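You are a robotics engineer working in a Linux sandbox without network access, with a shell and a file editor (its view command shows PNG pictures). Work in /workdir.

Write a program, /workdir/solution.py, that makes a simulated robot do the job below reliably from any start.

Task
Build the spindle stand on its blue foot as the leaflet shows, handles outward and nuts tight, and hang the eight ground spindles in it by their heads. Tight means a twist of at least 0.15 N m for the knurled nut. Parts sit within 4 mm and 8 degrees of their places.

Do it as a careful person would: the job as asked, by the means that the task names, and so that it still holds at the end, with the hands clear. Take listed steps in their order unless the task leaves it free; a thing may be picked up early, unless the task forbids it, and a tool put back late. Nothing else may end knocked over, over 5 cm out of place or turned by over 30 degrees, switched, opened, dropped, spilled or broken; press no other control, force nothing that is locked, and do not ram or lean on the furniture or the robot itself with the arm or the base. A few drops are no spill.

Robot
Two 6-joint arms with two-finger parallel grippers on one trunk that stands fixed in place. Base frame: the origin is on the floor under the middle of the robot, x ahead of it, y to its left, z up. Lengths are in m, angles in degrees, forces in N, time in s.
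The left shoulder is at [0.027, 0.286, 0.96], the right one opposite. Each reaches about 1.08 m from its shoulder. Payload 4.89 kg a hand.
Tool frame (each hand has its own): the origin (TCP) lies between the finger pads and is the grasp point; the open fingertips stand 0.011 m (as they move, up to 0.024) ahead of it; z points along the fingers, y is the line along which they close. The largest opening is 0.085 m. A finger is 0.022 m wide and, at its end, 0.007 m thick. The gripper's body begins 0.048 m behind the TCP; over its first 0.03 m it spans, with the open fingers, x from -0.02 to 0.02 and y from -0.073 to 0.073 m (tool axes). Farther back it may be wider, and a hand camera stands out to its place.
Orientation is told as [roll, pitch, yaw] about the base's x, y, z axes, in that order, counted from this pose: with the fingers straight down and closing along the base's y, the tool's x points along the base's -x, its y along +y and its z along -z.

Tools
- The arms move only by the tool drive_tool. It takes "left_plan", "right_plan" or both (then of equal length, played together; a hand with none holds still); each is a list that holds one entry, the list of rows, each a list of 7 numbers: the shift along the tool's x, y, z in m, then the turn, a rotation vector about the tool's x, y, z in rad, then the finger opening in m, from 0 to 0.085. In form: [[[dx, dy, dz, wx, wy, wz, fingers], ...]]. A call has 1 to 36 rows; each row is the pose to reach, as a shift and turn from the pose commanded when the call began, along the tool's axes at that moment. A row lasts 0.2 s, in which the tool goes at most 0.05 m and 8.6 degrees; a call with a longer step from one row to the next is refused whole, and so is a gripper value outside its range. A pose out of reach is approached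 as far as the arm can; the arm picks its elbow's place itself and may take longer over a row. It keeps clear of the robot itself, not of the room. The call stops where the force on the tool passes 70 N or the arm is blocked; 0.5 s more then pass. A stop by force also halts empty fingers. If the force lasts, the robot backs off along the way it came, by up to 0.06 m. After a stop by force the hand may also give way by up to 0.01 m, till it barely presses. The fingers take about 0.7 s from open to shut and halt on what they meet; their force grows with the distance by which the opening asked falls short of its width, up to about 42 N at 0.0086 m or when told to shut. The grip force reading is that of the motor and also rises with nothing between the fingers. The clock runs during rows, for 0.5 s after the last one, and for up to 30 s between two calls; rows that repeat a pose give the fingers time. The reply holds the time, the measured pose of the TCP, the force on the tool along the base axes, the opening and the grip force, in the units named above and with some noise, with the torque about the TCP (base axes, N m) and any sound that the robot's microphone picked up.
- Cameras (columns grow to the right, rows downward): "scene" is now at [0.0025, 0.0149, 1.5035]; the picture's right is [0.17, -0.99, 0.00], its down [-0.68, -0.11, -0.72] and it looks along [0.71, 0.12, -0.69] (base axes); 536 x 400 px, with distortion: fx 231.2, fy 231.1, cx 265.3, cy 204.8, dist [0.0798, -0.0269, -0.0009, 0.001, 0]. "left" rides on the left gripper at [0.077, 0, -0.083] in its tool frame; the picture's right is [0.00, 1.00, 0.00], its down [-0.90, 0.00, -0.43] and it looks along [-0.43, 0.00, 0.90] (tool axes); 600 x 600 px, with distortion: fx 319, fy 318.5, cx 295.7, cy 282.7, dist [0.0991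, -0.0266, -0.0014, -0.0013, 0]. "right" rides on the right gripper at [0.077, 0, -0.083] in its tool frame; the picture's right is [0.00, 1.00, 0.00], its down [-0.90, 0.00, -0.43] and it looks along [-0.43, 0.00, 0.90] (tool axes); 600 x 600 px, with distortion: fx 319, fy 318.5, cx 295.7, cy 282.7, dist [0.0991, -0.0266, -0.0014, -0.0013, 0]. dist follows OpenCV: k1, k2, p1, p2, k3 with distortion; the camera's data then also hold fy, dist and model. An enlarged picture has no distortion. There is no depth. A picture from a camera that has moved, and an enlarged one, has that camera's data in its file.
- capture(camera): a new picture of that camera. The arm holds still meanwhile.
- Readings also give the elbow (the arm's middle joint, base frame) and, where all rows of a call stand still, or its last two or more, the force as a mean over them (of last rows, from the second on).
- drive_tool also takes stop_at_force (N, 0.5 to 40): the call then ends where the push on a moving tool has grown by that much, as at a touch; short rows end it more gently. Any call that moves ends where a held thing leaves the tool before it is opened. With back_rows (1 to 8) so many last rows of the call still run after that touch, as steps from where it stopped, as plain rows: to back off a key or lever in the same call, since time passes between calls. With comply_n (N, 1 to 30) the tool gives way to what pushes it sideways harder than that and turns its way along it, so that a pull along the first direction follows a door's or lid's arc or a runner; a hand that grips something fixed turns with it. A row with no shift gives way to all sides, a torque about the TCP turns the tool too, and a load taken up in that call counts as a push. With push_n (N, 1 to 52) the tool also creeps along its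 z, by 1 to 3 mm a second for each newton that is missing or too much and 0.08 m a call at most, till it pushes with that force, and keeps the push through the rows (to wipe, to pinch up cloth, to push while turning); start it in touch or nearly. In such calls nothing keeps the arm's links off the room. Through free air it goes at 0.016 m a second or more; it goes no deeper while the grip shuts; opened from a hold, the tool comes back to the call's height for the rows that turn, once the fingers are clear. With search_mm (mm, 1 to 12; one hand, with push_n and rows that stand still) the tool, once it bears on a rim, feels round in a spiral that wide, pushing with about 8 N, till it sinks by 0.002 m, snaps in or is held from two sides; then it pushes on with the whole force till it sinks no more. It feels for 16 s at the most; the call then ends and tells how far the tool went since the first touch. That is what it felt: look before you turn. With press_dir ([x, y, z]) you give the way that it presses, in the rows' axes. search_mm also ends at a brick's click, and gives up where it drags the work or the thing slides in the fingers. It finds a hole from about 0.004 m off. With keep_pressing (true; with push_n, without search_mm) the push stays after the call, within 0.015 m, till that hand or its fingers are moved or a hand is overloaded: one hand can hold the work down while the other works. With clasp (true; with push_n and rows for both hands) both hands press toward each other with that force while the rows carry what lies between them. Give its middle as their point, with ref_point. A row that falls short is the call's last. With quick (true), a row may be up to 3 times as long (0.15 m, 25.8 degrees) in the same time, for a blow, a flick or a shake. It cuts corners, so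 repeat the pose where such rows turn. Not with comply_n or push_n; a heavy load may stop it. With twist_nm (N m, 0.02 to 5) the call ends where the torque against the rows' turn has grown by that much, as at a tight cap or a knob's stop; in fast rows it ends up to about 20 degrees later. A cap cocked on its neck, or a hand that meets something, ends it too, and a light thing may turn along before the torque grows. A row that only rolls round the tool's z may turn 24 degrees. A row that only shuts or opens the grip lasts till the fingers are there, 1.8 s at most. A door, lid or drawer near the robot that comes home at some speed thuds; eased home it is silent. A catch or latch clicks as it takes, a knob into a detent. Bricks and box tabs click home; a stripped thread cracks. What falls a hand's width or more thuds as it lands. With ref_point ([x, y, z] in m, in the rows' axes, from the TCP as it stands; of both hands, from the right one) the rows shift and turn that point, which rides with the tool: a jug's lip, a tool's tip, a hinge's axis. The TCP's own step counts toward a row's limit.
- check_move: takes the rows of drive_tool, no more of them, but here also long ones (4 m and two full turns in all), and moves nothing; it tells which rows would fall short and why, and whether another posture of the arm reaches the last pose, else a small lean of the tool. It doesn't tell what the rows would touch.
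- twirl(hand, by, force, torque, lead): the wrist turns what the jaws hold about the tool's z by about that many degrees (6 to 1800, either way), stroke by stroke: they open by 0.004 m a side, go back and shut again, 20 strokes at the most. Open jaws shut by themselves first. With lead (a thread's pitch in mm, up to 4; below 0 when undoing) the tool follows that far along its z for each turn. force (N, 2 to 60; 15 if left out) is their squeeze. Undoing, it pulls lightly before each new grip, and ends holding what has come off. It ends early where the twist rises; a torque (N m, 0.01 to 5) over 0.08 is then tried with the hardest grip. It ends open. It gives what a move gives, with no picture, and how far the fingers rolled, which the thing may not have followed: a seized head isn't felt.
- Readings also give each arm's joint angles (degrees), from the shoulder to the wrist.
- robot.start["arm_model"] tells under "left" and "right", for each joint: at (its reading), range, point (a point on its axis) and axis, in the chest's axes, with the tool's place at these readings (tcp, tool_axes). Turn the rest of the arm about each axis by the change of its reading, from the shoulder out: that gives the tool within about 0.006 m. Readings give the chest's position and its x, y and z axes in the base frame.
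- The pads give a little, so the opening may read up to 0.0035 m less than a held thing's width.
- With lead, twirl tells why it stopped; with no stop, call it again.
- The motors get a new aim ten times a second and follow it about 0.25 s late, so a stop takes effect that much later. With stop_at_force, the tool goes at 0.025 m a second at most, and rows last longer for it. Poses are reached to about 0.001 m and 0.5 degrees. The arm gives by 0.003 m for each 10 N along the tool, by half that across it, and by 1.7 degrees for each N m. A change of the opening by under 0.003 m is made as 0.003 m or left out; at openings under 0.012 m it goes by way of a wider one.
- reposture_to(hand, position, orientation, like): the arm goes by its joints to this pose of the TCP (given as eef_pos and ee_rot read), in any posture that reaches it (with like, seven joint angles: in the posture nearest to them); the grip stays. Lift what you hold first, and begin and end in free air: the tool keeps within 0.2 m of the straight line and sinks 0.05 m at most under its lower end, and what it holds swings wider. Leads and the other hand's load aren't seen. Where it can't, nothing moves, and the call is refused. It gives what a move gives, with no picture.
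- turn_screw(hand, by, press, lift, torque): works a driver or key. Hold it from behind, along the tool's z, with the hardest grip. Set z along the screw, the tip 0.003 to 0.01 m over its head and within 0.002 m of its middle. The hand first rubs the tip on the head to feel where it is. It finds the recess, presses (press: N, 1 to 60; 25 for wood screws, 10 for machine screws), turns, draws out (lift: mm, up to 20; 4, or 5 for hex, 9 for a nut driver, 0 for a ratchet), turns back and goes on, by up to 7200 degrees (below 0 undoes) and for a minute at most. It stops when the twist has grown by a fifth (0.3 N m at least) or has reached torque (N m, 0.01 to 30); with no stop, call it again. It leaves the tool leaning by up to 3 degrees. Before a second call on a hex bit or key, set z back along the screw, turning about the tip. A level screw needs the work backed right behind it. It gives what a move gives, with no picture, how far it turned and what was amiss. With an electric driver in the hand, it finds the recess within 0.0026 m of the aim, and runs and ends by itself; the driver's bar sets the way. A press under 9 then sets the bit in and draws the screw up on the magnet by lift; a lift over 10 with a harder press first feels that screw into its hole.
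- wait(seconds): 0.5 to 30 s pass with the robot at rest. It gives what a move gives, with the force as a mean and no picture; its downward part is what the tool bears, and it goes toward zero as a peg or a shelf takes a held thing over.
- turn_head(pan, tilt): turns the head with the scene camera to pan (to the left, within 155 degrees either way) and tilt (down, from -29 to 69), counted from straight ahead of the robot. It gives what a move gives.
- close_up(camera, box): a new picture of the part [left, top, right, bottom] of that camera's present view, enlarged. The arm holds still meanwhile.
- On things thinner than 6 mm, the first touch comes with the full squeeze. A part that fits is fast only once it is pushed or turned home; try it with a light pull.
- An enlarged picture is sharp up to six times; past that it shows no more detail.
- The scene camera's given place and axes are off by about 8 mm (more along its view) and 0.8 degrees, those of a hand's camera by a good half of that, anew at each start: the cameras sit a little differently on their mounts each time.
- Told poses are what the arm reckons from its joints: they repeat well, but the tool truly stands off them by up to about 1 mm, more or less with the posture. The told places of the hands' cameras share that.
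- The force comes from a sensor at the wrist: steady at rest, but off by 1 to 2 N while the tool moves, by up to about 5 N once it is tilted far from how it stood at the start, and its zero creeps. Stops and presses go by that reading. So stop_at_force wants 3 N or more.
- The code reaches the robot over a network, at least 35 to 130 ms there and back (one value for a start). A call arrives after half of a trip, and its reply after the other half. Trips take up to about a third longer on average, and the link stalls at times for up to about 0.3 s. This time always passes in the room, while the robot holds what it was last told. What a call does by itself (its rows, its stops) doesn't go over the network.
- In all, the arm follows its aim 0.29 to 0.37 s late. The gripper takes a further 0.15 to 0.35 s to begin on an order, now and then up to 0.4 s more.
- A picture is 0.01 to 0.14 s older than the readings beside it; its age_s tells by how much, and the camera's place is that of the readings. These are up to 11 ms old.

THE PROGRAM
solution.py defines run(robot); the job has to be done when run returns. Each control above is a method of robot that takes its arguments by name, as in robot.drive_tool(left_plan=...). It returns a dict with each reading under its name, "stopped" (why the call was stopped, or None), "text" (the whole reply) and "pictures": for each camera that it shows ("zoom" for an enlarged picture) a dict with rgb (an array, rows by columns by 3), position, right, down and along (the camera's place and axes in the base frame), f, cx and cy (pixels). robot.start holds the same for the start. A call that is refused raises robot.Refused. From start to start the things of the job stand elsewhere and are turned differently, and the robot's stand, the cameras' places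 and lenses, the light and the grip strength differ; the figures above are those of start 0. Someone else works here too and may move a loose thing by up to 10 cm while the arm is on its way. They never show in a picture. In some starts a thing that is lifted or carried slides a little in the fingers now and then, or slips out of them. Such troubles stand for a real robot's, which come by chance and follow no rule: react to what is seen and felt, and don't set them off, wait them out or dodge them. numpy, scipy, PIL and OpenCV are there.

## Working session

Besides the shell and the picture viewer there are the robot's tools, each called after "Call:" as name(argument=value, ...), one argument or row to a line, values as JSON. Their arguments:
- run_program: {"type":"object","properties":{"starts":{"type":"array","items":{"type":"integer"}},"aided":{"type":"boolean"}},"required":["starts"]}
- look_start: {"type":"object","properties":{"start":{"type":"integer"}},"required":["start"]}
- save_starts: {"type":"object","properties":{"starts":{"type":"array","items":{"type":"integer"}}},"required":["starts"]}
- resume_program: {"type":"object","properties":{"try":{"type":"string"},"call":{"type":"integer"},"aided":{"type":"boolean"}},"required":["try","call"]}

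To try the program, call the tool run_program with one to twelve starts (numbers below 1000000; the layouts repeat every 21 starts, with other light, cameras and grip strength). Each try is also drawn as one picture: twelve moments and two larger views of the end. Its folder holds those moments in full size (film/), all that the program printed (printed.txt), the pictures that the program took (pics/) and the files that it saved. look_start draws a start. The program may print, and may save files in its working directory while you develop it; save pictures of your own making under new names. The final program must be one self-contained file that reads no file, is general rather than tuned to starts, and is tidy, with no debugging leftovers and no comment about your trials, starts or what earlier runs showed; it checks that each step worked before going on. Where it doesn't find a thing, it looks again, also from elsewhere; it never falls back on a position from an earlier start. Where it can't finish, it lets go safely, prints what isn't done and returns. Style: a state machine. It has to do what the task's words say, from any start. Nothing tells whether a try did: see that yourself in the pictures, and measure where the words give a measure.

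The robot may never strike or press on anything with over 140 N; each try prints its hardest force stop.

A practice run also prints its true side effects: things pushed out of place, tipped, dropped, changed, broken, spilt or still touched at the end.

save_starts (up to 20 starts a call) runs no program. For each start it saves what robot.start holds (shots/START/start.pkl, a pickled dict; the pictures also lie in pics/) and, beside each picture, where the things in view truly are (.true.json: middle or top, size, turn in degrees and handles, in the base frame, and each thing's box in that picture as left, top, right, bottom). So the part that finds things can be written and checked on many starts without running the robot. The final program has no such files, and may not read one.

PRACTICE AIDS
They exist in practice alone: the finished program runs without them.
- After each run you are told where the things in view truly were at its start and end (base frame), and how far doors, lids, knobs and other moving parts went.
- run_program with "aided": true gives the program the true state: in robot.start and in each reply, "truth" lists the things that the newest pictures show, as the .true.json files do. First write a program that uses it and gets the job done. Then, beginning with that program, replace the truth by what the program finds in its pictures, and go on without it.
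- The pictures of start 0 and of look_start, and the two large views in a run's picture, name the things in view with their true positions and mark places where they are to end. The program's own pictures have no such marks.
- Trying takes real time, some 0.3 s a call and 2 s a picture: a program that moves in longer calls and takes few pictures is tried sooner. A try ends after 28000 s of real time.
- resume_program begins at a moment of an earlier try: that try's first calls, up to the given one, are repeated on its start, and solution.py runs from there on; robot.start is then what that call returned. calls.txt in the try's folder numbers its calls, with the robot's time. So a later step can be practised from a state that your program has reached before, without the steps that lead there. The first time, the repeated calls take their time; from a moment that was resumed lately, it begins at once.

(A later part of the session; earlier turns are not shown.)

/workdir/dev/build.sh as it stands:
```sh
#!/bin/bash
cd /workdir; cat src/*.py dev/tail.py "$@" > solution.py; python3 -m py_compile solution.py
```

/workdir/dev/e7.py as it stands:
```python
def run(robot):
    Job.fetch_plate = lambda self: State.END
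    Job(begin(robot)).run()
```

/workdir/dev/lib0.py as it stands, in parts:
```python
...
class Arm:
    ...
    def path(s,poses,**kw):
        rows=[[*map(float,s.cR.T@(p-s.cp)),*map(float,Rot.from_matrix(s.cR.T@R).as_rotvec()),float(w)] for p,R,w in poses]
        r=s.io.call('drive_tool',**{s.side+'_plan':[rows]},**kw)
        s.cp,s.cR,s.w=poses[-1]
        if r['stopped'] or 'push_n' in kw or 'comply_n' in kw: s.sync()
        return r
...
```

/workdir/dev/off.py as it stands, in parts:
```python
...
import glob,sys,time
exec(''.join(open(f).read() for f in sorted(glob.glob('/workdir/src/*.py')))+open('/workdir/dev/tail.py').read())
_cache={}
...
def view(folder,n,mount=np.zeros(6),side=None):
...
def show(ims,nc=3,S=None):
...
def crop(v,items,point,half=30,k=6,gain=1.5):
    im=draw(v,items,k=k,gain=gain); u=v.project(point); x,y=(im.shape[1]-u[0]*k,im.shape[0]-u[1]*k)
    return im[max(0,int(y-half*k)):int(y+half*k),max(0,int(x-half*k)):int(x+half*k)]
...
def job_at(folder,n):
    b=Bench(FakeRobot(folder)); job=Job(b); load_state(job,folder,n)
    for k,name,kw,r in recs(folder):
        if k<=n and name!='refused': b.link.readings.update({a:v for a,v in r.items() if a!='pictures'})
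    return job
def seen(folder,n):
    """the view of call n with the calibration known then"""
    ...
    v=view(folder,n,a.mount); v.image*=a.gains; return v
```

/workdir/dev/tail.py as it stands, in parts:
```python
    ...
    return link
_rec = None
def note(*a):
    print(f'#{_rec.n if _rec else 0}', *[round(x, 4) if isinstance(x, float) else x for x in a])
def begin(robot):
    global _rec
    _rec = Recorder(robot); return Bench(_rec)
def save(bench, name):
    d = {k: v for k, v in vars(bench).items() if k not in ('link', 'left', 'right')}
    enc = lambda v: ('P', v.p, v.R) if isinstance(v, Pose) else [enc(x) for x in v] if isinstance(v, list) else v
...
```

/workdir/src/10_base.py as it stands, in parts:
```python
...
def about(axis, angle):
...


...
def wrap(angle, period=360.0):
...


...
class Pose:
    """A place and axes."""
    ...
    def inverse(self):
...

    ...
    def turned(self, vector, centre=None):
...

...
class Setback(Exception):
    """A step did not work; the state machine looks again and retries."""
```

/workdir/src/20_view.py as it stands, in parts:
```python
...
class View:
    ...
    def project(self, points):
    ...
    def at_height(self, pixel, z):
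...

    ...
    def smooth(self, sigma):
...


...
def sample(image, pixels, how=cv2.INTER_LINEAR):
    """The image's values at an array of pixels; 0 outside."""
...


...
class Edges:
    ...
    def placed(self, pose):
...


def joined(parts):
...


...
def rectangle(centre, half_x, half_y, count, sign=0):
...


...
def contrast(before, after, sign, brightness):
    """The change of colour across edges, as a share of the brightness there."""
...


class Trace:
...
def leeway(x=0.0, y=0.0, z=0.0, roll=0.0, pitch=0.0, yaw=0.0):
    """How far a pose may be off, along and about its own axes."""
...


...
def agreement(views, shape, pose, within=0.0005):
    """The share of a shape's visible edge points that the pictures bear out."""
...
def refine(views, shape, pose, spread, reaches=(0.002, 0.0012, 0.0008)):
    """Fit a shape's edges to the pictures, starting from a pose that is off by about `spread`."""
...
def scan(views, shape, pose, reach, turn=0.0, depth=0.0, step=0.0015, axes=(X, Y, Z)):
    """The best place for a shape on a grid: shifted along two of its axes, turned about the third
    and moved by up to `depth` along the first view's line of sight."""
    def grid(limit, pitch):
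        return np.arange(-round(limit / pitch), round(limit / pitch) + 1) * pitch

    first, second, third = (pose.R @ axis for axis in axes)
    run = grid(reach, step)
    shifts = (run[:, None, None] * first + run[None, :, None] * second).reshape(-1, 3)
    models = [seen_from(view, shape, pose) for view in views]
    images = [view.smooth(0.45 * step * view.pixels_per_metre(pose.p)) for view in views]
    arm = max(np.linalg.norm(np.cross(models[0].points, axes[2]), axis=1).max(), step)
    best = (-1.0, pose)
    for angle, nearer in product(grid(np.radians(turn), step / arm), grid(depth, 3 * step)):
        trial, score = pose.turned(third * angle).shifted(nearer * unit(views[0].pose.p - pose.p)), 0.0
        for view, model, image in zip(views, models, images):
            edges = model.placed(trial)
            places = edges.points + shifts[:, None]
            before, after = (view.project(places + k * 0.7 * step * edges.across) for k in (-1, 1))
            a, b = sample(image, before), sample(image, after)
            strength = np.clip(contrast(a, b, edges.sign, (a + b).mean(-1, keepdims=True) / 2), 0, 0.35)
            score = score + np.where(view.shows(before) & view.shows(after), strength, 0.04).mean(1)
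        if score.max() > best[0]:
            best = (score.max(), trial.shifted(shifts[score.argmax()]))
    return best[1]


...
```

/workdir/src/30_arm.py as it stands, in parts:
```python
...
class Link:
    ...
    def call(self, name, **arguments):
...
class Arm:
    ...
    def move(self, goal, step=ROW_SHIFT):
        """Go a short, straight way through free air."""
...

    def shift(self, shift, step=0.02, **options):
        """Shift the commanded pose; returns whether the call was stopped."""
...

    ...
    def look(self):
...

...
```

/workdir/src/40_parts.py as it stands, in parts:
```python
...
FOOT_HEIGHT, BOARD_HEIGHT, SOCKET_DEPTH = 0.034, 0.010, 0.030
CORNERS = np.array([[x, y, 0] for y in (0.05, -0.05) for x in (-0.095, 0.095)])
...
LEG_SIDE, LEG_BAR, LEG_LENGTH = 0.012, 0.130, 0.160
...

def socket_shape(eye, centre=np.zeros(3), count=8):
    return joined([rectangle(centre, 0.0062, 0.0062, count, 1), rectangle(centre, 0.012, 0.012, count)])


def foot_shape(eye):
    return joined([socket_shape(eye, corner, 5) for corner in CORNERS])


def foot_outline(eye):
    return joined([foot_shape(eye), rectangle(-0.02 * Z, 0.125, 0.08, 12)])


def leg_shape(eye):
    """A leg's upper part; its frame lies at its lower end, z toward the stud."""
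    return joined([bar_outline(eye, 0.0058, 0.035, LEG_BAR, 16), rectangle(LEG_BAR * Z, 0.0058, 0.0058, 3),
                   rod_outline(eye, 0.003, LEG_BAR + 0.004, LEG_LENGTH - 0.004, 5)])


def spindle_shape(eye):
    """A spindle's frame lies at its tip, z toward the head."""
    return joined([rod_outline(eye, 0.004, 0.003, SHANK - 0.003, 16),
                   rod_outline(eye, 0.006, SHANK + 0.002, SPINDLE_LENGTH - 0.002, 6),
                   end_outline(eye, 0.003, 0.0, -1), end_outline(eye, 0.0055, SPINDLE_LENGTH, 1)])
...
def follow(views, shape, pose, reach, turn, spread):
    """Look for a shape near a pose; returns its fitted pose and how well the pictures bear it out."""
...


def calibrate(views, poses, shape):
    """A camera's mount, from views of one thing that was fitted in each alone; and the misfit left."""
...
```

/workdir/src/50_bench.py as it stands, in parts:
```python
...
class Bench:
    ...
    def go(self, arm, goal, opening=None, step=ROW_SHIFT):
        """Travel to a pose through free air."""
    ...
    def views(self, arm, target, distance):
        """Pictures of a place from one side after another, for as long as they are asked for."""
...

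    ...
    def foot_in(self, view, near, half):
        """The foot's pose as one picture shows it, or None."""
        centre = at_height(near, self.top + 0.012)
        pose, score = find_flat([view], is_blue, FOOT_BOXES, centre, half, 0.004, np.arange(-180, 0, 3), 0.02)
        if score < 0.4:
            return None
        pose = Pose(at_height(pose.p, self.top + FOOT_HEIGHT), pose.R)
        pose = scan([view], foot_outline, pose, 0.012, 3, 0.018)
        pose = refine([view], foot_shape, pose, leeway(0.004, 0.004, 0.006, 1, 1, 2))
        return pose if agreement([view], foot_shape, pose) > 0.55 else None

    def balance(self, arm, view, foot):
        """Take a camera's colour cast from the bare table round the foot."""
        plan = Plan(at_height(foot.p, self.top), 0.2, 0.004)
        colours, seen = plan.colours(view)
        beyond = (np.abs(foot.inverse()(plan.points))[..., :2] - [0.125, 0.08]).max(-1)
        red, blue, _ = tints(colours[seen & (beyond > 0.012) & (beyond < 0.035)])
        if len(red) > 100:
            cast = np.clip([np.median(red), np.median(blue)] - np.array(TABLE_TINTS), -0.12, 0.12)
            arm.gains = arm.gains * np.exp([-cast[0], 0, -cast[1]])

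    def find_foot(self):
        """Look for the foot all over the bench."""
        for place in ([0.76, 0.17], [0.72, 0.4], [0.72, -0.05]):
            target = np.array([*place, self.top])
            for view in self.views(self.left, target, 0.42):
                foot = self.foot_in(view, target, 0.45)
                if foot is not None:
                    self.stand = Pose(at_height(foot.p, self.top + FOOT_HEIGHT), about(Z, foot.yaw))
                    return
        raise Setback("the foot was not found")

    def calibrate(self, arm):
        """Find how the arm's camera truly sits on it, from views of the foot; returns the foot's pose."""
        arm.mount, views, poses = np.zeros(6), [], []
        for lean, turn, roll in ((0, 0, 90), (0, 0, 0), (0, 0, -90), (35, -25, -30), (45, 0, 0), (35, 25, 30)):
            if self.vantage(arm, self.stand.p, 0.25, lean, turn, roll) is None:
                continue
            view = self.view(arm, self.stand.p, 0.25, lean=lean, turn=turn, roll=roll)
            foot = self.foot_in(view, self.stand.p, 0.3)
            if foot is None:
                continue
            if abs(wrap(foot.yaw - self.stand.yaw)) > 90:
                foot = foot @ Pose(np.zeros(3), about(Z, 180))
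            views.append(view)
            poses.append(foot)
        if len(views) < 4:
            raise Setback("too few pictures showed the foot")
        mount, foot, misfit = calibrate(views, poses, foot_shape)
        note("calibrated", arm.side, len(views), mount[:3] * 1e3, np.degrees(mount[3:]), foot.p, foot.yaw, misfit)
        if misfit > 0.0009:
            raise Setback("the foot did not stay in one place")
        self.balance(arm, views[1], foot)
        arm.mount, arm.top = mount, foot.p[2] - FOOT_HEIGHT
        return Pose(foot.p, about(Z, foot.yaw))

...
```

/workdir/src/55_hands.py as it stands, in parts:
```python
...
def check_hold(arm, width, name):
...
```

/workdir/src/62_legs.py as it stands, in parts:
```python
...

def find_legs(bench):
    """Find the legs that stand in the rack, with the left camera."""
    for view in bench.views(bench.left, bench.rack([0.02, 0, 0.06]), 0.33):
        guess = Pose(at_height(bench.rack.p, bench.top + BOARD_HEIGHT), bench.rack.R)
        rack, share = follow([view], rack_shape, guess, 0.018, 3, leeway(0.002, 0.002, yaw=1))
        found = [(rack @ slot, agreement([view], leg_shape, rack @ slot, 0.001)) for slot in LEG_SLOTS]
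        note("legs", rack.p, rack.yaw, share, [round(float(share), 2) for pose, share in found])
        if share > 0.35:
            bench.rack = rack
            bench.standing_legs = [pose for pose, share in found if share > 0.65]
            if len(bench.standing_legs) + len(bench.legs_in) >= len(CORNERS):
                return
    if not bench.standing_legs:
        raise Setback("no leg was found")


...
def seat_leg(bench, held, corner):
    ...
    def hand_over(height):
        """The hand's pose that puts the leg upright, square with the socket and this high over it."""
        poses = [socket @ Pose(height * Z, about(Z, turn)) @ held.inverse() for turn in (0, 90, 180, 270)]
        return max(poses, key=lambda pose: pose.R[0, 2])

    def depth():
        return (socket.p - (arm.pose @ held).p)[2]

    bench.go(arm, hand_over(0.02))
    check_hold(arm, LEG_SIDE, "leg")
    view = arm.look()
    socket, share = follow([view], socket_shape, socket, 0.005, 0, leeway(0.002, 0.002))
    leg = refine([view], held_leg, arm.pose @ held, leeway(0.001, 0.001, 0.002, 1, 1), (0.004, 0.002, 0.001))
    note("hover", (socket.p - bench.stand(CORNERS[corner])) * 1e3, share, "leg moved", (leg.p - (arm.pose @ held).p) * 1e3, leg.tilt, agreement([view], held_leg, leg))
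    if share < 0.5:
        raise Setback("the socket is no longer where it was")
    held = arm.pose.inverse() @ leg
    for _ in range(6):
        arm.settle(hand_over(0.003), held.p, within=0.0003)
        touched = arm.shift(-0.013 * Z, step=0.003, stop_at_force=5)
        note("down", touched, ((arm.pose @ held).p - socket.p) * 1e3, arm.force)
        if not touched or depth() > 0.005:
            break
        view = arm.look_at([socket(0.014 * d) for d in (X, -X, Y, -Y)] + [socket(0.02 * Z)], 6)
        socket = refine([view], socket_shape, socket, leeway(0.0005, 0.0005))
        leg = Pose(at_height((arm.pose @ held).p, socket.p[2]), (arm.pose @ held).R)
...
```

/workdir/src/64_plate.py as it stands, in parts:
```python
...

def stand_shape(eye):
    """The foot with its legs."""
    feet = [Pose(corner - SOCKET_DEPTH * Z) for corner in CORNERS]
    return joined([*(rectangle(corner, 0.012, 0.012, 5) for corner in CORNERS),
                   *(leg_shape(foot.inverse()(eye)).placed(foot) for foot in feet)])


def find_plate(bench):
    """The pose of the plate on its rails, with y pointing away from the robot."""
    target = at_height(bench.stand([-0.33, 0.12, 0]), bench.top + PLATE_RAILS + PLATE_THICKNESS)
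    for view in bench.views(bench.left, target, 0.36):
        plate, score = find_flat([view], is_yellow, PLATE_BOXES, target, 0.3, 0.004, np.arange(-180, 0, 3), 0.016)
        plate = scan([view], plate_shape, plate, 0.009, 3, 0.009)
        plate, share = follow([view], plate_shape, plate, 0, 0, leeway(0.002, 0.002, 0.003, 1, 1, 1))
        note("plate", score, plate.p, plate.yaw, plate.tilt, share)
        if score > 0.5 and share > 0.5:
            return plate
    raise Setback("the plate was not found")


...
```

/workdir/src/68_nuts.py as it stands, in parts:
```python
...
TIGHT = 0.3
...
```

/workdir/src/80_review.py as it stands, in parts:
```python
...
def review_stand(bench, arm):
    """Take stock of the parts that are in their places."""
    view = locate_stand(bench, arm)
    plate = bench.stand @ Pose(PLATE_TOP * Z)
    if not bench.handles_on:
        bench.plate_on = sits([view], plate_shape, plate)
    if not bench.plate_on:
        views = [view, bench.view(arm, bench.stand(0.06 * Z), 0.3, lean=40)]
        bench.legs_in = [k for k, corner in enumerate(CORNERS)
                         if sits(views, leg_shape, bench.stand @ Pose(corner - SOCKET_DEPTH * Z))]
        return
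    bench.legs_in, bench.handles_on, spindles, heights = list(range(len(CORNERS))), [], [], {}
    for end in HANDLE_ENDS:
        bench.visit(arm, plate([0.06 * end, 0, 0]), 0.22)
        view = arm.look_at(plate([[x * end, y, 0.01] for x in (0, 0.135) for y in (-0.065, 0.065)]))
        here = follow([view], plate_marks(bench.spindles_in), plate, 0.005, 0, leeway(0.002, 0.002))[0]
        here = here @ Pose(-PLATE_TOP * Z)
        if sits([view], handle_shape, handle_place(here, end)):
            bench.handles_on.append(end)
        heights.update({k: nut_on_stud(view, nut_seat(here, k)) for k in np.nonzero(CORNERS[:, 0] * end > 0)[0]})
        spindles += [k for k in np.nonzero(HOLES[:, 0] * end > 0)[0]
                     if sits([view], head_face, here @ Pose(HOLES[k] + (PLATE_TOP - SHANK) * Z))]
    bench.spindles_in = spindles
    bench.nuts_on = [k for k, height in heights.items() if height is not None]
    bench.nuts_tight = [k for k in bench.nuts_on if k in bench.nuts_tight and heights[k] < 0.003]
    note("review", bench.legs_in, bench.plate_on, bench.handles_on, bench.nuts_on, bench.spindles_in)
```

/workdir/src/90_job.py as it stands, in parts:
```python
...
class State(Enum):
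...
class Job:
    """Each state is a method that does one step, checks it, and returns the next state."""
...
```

View /workdir/pics/m.png

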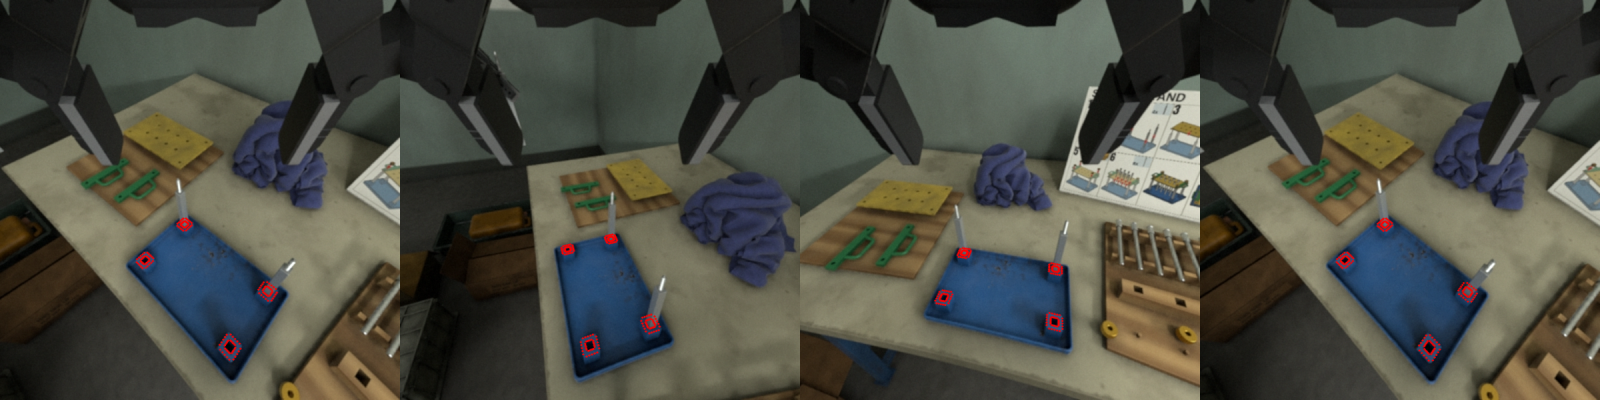

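```bash
cd /workdir; cat > dev/ed.py <<'E'
def sub(f,a,b,n=1):
    f='/workdir/src/'+f if '/' not in f else f
    s=open(f).read(); assert s.count(a)>=1,(f,a); assert n!=1 or s.count(a)==1,(f,a,s.count(a)); open(f,'w').write(s.replace(a,b))
def cut(f,a,b,new):
    """replace from the start of a up to the start of b (None: the end)"""
    f='/workdir/src/'+f; s=open(f).read(); assert s.count(a)==1,(f,a,s.count(a)); i=s.index(a); j=len(s) if b is None else s.index(b,i+1)
    open(f,'w').write(s[:i]+new+s[j:])
E
python3 - <<'E'
import sys; sys.path.insert(0,'/workdir/dev')
from ed import *
cut('40_parts.py','def socket_shape','def leg_shape','''def socket_shape(eye, centre=np.zeros(3), count=8):
    return joined([rectangle(centre, 0.0062, 0.0062, count, 1), rectangle(centre, 0.012, 0.012, count)])


def leg_place(corner):
    return Pose(CORNERS[corner] - SOCKET_DEPTH * Z)


def foot_with(legs):
    """A shape of the foot's sockets, with legs in some of them."""
    def shape(eye):
        return joined([*(socket_shape(eye, corner, 5) for k, corner in enumerate(CORNERS) if k not in legs),
                       *(rectangle(CORNERS[k], 0.012, 0.012, 5) for k in legs),
                       *(leg_shape(leg_place(k).inverse()(eye)).placed(leg_place(k)) for k in legs)])
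    return shape


def foot_outline(eye):
    return joined([foot_with([])(eye), rectangle(-0.02 * Z, 0.125, 0.08, 12)])


''')
cut('64_plate.py','def stand_shape','def find_plate','')
sub('64_plate.py','stand_shape','foot_with(bench.legs_in)')
cut('50_bench.py','        pose = Pose(at_height(pose.p, self.top + FOOT_HEIGHT), pose.R)','    def balance','''        yaw = pose.yaw if self.stand is None else self.stand.yaw + wrap(pose.yaw - self.stand.yaw, 180)
        pose = scan([view], foot_outline, Pose(at_height(pose.p, self.top + FOOT_HEIGHT), about(Z, yaw)), 0.012, 3, 0.018)
        pose, share = follow([view], foot_with(self.legs_in), pose, 0, 0, leeway(0.004, 0.004, 0.006, 1, 1, 2))
        note("foot", pose.p, pose.yaw, score, share)
        return pose if share > 0.45 else None

''')
sub('50_bench.py','''            if foot is None:
                continue
            if abs(wrap(foot.yaw - self.stand.yaw)) > 90:
                foot = foot @ Pose(np.zeros(3), about(Z, 180))
            views.append(view)
            poses.append(foot)
''','''            if foot is not None:
                views.append(view)
                poses.append(foot)
''')
sub('50_bench.py','calibrate(views, poses, foot_shape)','calibrate(views, poses, foot_with([]))')
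sub('60_foot.py','refine([view], foot_shape,','refine([view], foot_with([]),')
sub('80_review.py','bench.stand @ Pose(corner - SOCKET_DEPTH * Z))]','bench.stand @ leg_place(k))]')
sub('80_review.py','''[k for k, corner in enumerate(CORNERS)
                         if sits''','''[k for k in range(len(CORNERS)) if sits''')
sub('20_view.py','''    run = grid(reach, step)
    shifts = (run[:, None, None] * first + run[None, :, None] * second).reshape(-1, 3)
''','''    runs = [grid(limit, step) for limit in np.broadcast_to(reach, 2)]
    shifts = (runs[0][:, None, None] * first + runs[1][None, :, None] * second).reshape(-1, 3)
''')
sub('62_legs.py','''def find_legs(bench):''','''def leg_in_hand(arm, view, held):
    """Measure the leg in the fingers, which may have slid or swung in them; returns its pose in the hand."""
    fits = []
    for swung in (0, 6, -6, 14, -14):
        guess = arm.pose @ held.turned(np.radians(swung) * Y, 0.008 * Z)
        guess = scan([view], held_leg, guess @ Pose(-0.02 * Z), (0.045, 0), step=0.001, axes=(Z, X, Y))
        leg = refine([view], held_leg, guess, leeway(0.001, 0.001, 0.002, 3, 3), (0.003, 0.002, 0.001))
        fits.append((leg, agreement([view], leg_end, leg), agreement([view], held_leg, leg)))
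        note("leg in hand", swung, (arm.pose @ held).inverse()(leg.p) * 1e3, leg.tilt, fits[-1][1:])
        if fits[-1][1] > 0.8:
            break
    leg, share, _ = max(fits, key=lambda fit: fit[1] + fit[2])
    if share < 0.5:
        raise Setback("the leg does not sit in the fingers as it should")
    return arm.pose.inverse() @ leg


def find_legs(bench):''')
E
python3 - <<'E'
import sys; sys.path.insert(0,'/workdir/dev')
from off import *
F='022_start4'; b=job_at(F,136).bench
for n in (142,145,148,152): b.foot_in(seen(F,n),b.stand.p,0.3)
ims=[]
for F,n in [('022_start4',85),('022_start4',111),('022_start4',157),('022_start3',82),('022_start3',105),('022_start3',124),('022_start3',145)]:
  for off in (0,0.03):
    j=job_at(F,n); a=j.bench.left; v=seen(F,n); print(F,n,off)
    try: h=leg_in_hand(a,v,j.held@Pose(off*Z))
    except Setback as e: print(e); continue
    if not off: ims.append(crop(v,[(held_leg,a.pose@h)],a.pose([0.02,0,0.03]),200,1))
show(ims,4,400)
E
```

```text
#0 foot [0.7413 0.1907 0.7728] -90.607 0.9066 0.7237
#0 foot [0.7414 0.1906 0.7736] -90.6549 0.9061 0.6754
#0 foot [0.7411 0.1906 0.7737] -90.6008 0.9132 0.7325
#0 foot [0.7413 0.1906 0.7732] -90.6157 0.9043 0.7456
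022_start4 85 0
#0 leg in hand 0 [  0.4628  -0.1973 -27.7463] 1.0726 (np.float64(0.8235294117647058), np.float64(0.6956521739130435))
022_start4 85 0.03
#0 leg in hand 0 [  0.4628  -0.1973 -57.7463] 1.0726 (np.float64(0.8235294117647058), np.float64(0.6956521739130435))
022_start4 111 0
#0 leg in hand 0 [  0.2282  -0.1159 -26.7726] 1.4891 (np.float64(0.8235294117647058), np.float64(0.7058823529411765))
022_start4 111 0.03
#0 leg in hand 0 [  0.2282  -0.1159 -56.7726] 1.4891 (np.float64(0.8235294117647058), np.float64(0.7058823529411765))
022_start4 157 0
#0 leg in hand 0 [  0.0158  -0.0634 -22.233 ] 2.0829 (np.float64(1.0), np.float64(0.8666666666666667))
022_start4 157 0.03
#0 leg in hand 0 [  0.0158  -0.0634 -52.233 ] 2.0829 (np.float64(1.0), np.float64(0.8666666666666667))
022_start3 82 0
#0 leg in hand 0 [ -0.0524  -0.0762 -28.0202] 2.0009 (np.float64(0.7352941176470589), np.float64(0.6493506493506493))
#0 leg in hand 6 [  0.2869   9.1732 -18.089 ] 7.7079 (np.float64(0.47058823529411764), np.float64(0.5633802816901409))
#0 leg in hand -6 [  0.1108 -11.167  -36.0756] 5.5939 (np.float64(0.5), np.float64(0.39473684210526316))
#0 leg in hand 14 [ 0.2365 16.1958  4.8046] 14.7518 (np.float64(0.5588235294117647), np.float64(0.6666666666666666))
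#0 leg in hand -14 [  0.9049 -30.6964 -52.6932] 15.3801 (np.float64(0.47058823529411764), np.float64(0.6233766233766234))
022_start3 82 0.03
#0 leg in hand 0 [ -0.0524  -0.0762 -58.0202] 2.0009 (np.float64(0.7352941176470589), np.float64(0.6493506493506493))
#0 leg in hand 6 [  0.286    9.1729 -48.0886] 7.7065 (np.float64(0.47058823529411764), np.float64(0.5633802816901409))
#0 leg in hand -6 [ -0.2113 -10.9244 -64.1003] 6.8385 (np.float64(0.5294117647058824), np.float64(0.56))
#0 leg in hand 14 [  0.2365  16.1958 -25.1954] 14.7518 (np.float64(0.5588235294117647), np.float64(0.6666666666666666))
#0 leg in hand -14 [ 0.7684 -9.1088  3.2631] 13.9631 (np.float64(0.7058823529411765), np.float64(0.717948717948718))
022_start3 105 0
#0 leg in hand 0 [ -0.1749  -0.021  -28.2386] 0.7242 (np.float64(0.7352941176470589), np.float64(0.5194805194805194))
#0 leg in hand 6 [  0.3485   9.1768 -18.0908] 5.7409 (np.float64(0.47058823529411764), np.float64(0.5076923076923077))
#0 leg in hand -6 [  0.0382 -10.7559 -32.6534] 5.9196 (np.float64(0.47058823529411764), np.float64(0.4861111111111111))
#0 leg in hand 14 [ 0.0903 16.2133  4.9567] 14.4325 (np.float64(0.5294117647058824), np.float64(0.6274509803921569))
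#0 leg in hand -14 [  0.5424 -31.0853 -55.024 ] 14.0182 (np.float64(0.5882352941176471), np.float64(0.6125))
022_start3 105 0.03
#0 leg in hand 0 [ -0.1749  -0.021  -58.2386] 0.7242 (np.float64(0.7352941176470589), np.float64(0.5194805194805194))
#0 leg in hand 6 [  0.3485   9.1768 -48.0908] 5.7409 (np.float64(0.47058823529411764), np.float64(0.5076923076923077))
#0 leg in hand -6 [  0.0382 -10.7559 -62.6534] 5.9196 (np.float64(0.47058823529411764), np.float64(0.4861111111111111))
#0 leg in hand 14 [  0.0903  16.2133 -25.0433] 14.4325 (np.float64(0.5294117647058824), np.float64(0.6274509803921569))
#0 leg in hand -14 [  0.43   -25.0927 -62.2127] 14.7708 (np.float64(0.3235294117647059), np.float64(0.4868421052631579))
022_start3 124 0
#0 leg in hand 0 [ -0.1775  -0.0166 -30.6924] 1.1789 (np.float64(0.7352941176470589), np.float64(0.6533333333333333))
#0 leg in hand 6 [  0.1686   9.4247 -20.2477] 6.6005 (np.float64(0.5588235294117647), np.float64(0.5))
#0 leg in hand -6 [  0.0295 -11.4091 -39.2281] 5.8497 (np.float64(0.4411764705882353), np.float64(0.3835616438356164))
#0 leg in hand 14 [ 0.0453 16.4819  3.4134] 14.4331 (np.float64(0.5294117647058824), np.float64(0.6181818181818182))
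#0 leg in hand -14 [  0.6992 -31.4585 -53.4322] 15.0861 (np.float64(0.7058823529411765), np.float64(0.6125))
022_start3 124 0.03
#0 leg in hand 0 [ -0.1775  -0.0166 -60.6924] 1.1789 (np.float64(0.7352941176470589), np.float64(0.6533333333333333))
#0 leg in hand 6 [  0.1686   9.4247 -50.2477] 6.6005 (np.float64(0.5588235294117647), np.float64(0.5))
#0 leg in hand -6 [  0.0366 -11.088  -63.1147] 5.777 (np.float64(0.3235294117647059), np.float64(0.2361111111111111))
#0 leg in hand 14 [  0.0453  16.4819 -26.5866] 14.4331 (np.float64(0.5294117647058824), np.float64(0.6181818181818182))
#0 leg in hand -14 [  1.0207 -21.4166 -45.9292] 13.2574 (np.float64(0.6176470588235294), np.float64(0.6))
022_start3 145 0
#0 leg in hand 0 [ 0.7389  0.8839 -0.3518] 1.8505 (np.float64(1.0), np.float64(0.9411764705882353))
022_start3 145 0.03
#0 leg in hand 0 [  0.7389   0.8839 -30.3518] 1.8505 (np.float64(1.0), np.float64(0.9411764705882353))
```

```bash
cd /workdir; python3 - <<'E'
import sys; sys.path.insert(0,'/workdir/dev')
from ed import *
cut('62_legs.py','def leg_in_hand','def find_legs','''def leg_slide(view, leg):
    """How far a leg has slid down: to where the plain face that it turns to the camera ends."""
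    face = max((X, -X, Y, -Y), key=lambda out: out @ leg.inverse()(view.pose.p))
    run = np.arange(0.03, -0.09, -0.001)
    strip = 0.006 * face + run[:, None, None] * Z + np.linspace(-0.004, 0.004, 5)[None, :, None] * np.cross(Z, face)
    colours = sample(view.smooth(1), view.project(leg(strip)))
    change = contrast(colours[:-4], colours[4:], 0, colours[:10].mean()).mean(1)
    first = int(np.argmax(change > 0.07))
    note("   slide", np.round(change[:max(first - 4, 1)].max(), 3), np.round(change[first:first + 6], 2))
    return -run[first + change[first:first + 6].argmax() + 2]


def leg_in_hand(arm, view, held):
    """Measure the leg in the fingers, which may have slid or swung in them; returns its pose in the hand."""
    fits = []
    for swung in (0, 5, -5, 12, -12):
        guess = arm.pose @ held.turned(np.radians(swung) * Y, 0.008 * Z)
        guess = guess @ Pose(-leg_slide(view, guess) * Z)
        leg = refine([view], held_leg, guess, leeway(0.001, 0.001, 0.002, 1, 1), (0.003, 0.002, 0.001))
        fits.append((leg, agreement([view], leg_end, leg, 0.0003)))
        note("leg in hand", swung, (arm.pose @ held).inverse()(leg.p) * 1e3, leg.tilt, fits[-1][1])
        if fits[-1][1] > 0.7:
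            break
    leg, share = max(fits, key=lambda fit: fit[1])
    if share < 0.5:
        raise Setback("the leg does not sit in the fingers as it should")
    return arm.pose.inverse() @ leg


''')
E
python3 - <<'E'
import sys; sys.path.insert(0,'/workdir/dev')
from off import *
import re
L=[('022_start4',157)]
for F in ('022_start4','022_start3','019_start0','019_start2'):
    L+=[(F,int(m)) for m in re.findall(r'#(\d+) hover',open(f'runs/{F}/printed.txt').read())]
for F,n in L:
    try: j=job_at(F,n)
    except KeyError as e: print(e); continue
    a=j.bench.left; v=seen(F,n); print(F,n)
    try: h=leg_in_hand(a,v,j.held)
    except Setback as e: print(e); continue
E
```

```text
022_start4 157
#0    slide 0.018 [0.09 0.12 0.14 0.18 0.23 0.22]
#0 leg in hand 0 [  0.0389   0.5392 -21.7526] 0.6825 1.0
022_start4 85
#0    slide 0.009 [0.15 0.18 0.17 0.12 0.02 0.05]
#0 leg in hand 0 [ 0.4223 -0.2331  1.9918] 0.361 0.4412
#0    slide 0.01 [0.13 0.18 0.17 0.14 0.03 0.11]
#0 leg in hand 5 [0.4757 5.3565 6.176 ] 4.913 0.2353
#0    slide 0.009 [0.15 0.18 0.17 0.11 0.03 0.02]
#0 leg in hand -5 [ 0.3711 -6.3906 -2.6759] 5.2592 0.7059
022_start4 111
#0    slide 0.014 [0.15 0.16 0.15 0.07 0.15 0.38]
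#0 leg in hand 0 [ 0.5638  0.0254 -4.5955] 0.3127 0.5882
#0    slide 0.016 [0.14 0.15 0.14 0.08 0.24 0.45]
#0 leg in hand 5 [0.3625 6.244  0.201 ] 5.2828 0.5882
#0    slide 0.013 [0.14 0.16 0.15 0.08 0.04 0.21]
#0 leg in hand -5 [ 0.5442 -6.6653 -9.8561] 4.975 0.8529
022_start4 157
#0    slide 0.018 [0.09 0.12 0.14 0.18 0.23 0.22]
#0 leg in hand 0 [  0.0389   0.5392 -21.7526] 0.6825 1.0
022_start3 82
#0    slide 0.018 [0.11 0.15 0.14 0.11 0.02 0.23]
#0 leg in hand 0 [ 0.9689  0.728  -3.3863] 0.4886 0.5882
#0    slide 0.02 [0.12 0.14 0.13 0.09 0.15 0.4 ]
#0 leg in hand 5 [0.7849 5.8728 0.5286] 5.4872 0.5882
#0    slide 0.017 [0.08 0.15 0.15 0.13 0.06 0.03]
#0 leg in hand -5 [ 1.249  -6.4476 -3.5605] 4.9656 0.7059
022_start3 105
#0    slide 0.023 [0.08 0.09 0.09 0.06 0.03 0.18]
#0 leg in hand 0 [ 0.8267  0.2142 -4.1052] 0.5443 0.5588
#0    slide 0.022 [0.08 0.09 0.09 0.06 0.11 0.34]
#0 leg in hand 5 [0.4757 6.272  0.9324] 4.8622 0.5882
#0    slide 0.023 [0.09 0.09 0.07 0.03 0.04 0.15]
#0 leg in hand -5 [ 1.2067 -6.1198 -9.3716] 5.3141 0.7941
022_start3 124
#0    slide 0.017 [0.07 0.26 0.33 0.33 0.27 0.08]
#0 leg in hand 0 [ 1.0434 -0.3643  0.8994] 0.4113 1.0
022_start3 145
#0    slide 0.018 [0.16 0.4  0.44 0.38 0.19 0.18]
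#0 leg in hand 0 [ 0.5374  0.8242 -0.003 ] 0.678 1.0
019_start0 58
#0    slide 0.015 [0.1  0.13 0.13 0.09 0.06 0.19]
#0 leg in hand 0 [-1.6635  0.5536 -4.6377] 0.3987 0.8529
019_start0 77
#0    slide 0.013 [0.09 0.12 0.13 0.09 0.1  0.25]
#0 leg in hand 0 [-1.3738  0.1869 -4.5742] 0.389 0.5882
#0    slide 0.014 [0.09 0.12 0.13 0.1  0.16 0.3 ]
#0 leg in hand 5 [-1.3102  6.1888  0.1595] 5.2098 0.6176
#0    slide 0.011 [0.08 0.11 0.12 0.1  0.05 0.13]
#0 leg in hand -5 [-1.4003 -6.3563 -9.838 ] 4.6839 0.8529
019_start0 96
#0    slide 0.035 [0.24 0.34 0.33 0.27 0.12 0.04]
#0 leg in hand 0 [-1.2562  0.0746  0.4104] 0.3053 0.2941
#0    slide 0.046 [0.24 0.33 0.33 0.28 0.12 0.05]
#0 leg in hand 5 [-1.7311  5.8476  4.4604] 4.9807 0.5882
#0    slide 0.02 [0.2  0.33 0.34 0.29 0.16 0.07]
#0 leg in hand -5 [-1.5979 -6.558  -4.9255] 4.9748 0.6471
#0    slide 0.061 [0.25 0.33 0.33 0.29 0.11 0.19]
#0 leg in hand 12 [-1.9095 13.0507  9.6401] 11.8596 0.6471
#0    slide 0.015 [0.16 0.3  0.35 0.31 0.2  0.09]
#0 leg in hand -12 [ -0.7289 -17.775  -13.6539] 11.9122 0.6471
019_start0 114
#0    slide 0.011 [0.1  0.29 0.38 0.38 0.29 0.07]
#0 leg in hand 0 [ 0.3196 -0.7288 -0.0323] 0.3958 1.0
019_start2 57
#0    slide 0.021 [0.18 0.22 0.21 0.14 0.03 0.05]
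#0 leg in hand 0 [-1.6692 -0.4589  0.0238] 0.0956 0.7059
019_start2 83
#0    slide 0.022 [0.12 0.13 0.12 0.06 0.03 0.2 ]
#0 leg in hand 0 [-1.6614  0.7217 -5.6072] 0.4247 0.5882
#0    slide 0.025 [0.1  0.12 0.11 0.09 0.03 0.28]
#0 leg in hand 5 [-1.5031  6.5131 -1.6397] 5.0798 0.5882
#0    slide 0.024 [0.11 0.15 0.16 0.13 0.04 0.03]
#0 leg in hand -5 [-1.5815 -6.407  -4.6881] 4.88 0.7059
019_start2 108
#0    slide 0.038 [0.09 0.27 0.33 0.34 0.25 0.08]
#0 leg in hand 0 [-1.0041 -0.2318 -0.7994] 0.1681 0.5882
#0    slide 0.063 [0.19 0.32 0.33 0.3  0.14 0.02]
#0 leg in hand 5 [-1.733   5.7391  3.2424] 4.7935 0.6471
#0    slide 0.023 [0.14 0.29 0.34 0.33 0.21 0.07]
#0 leg in hand -5 [-1.1388 -6.7551 -5.2634] 5.1562 0.7059
019_start2 129
#0    slide 0.04 [0.25 0.35 0.36 0.31 0.12 0.02]
#0 leg in hand 0 [ 0.5809 -1.6378  0.6734] 0.262 1.0
```

```bash
cd /workdir; python3 - <<'E'
import sys; sys.path.insert(0,'/workdir/dev')
from ed import *
cut('62_legs.py','    note("   slide"','def find_legs','''    return -run[first + change[first:first + 3].argmax() + 2]


def leg_in_hand(view, leg):
    """Measure the leg in the fingers, which may have slid down in them."""
    slide = leg_slide(view, leg)
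    if abs(slide) > 0.004:
        leg = leg @ Pose(-slide * Z)
    leg = refine([view], held_leg, leg, leeway(0.001, 0.001, 0.002, 1, 1), (0.003, 0.002, 0.001))
    note("leg in hand", slide * 1e3, leg.tilt, agreement([view], leg_end, leg))
    return leg


''')
cut('62_legs.py','    bench.go(arm, hand_over(0.02))','    for _ in range(6):','''    bench.go(arm, hand_over(0.07))
    check_hold(arm, LEG_SIDE, "leg")
    held = arm.pose.inverse() @ leg_in_hand(arm.look(), arm.pose @ held)
    arm.move(hand_over(0.025), step=0.02)
    check_hold(arm, LEG_SIDE, "leg")
    view = arm.look()
    socket, share = follow([view], socket_shape, socket, 0.005, 0, leeway(0.002, 0.002))
    note("hover", (socket.p - bench.stand(CORNERS[corner])) * 1e3, share)
    if share < 0.5:
        raise Setback("the socket is no longer where it was")
    held = arm.pose.inverse() @ leg_in_hand(view, arm.pose @ held)
''')
# dev output to a file
sub('/workdir/dev/tail.py','_rec = None\n','''_rec = None
import builtins as _b
_LOG = None if os.getcwd() == '/workdir' else 'log.txt'
def print(*a, **k):
    if _LOG is None: return _b.print(*a)
    with open(_LOG, 'a') as f: _b.print(*a, file=f)
    if a and isinstance(a[0], str) and (a[0].split(':')[0] in State.__members__ or a[0].startswith('Not done') or 'left the tool' in str(a[-1])): _b.print(f'#{_rec.n}', ' '.join(map(str, a))[:110])
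''')
E
cat > dev/quick.py <<'E'
def quick_tighten(bench, corner):
    arm = bench.left
    bench.link.call("twirl", hand="left", by=200, force=15, torque=TIGHT, lead=1)
    arm.opening = arm.width
    arm.shift(0.04 * Z)
def run(robot):
    globals()['tighten_nut'] = quick_tighten
    real = nut_on_stud
    globals()['nut_on_stud'] = lambda view, seat: None if real(view, seat) is None else 0.0
    Job(begin(robot)).run()
E
dev/build.sh dev/quick.py; (sleep 240; ps aux --sort=-rss | head -20 > /workdir/pics/ps.txt; free -m >> /workdir/pics/ps.txt) > /dev/null 2>&1 &
```

```text
(no output)
```

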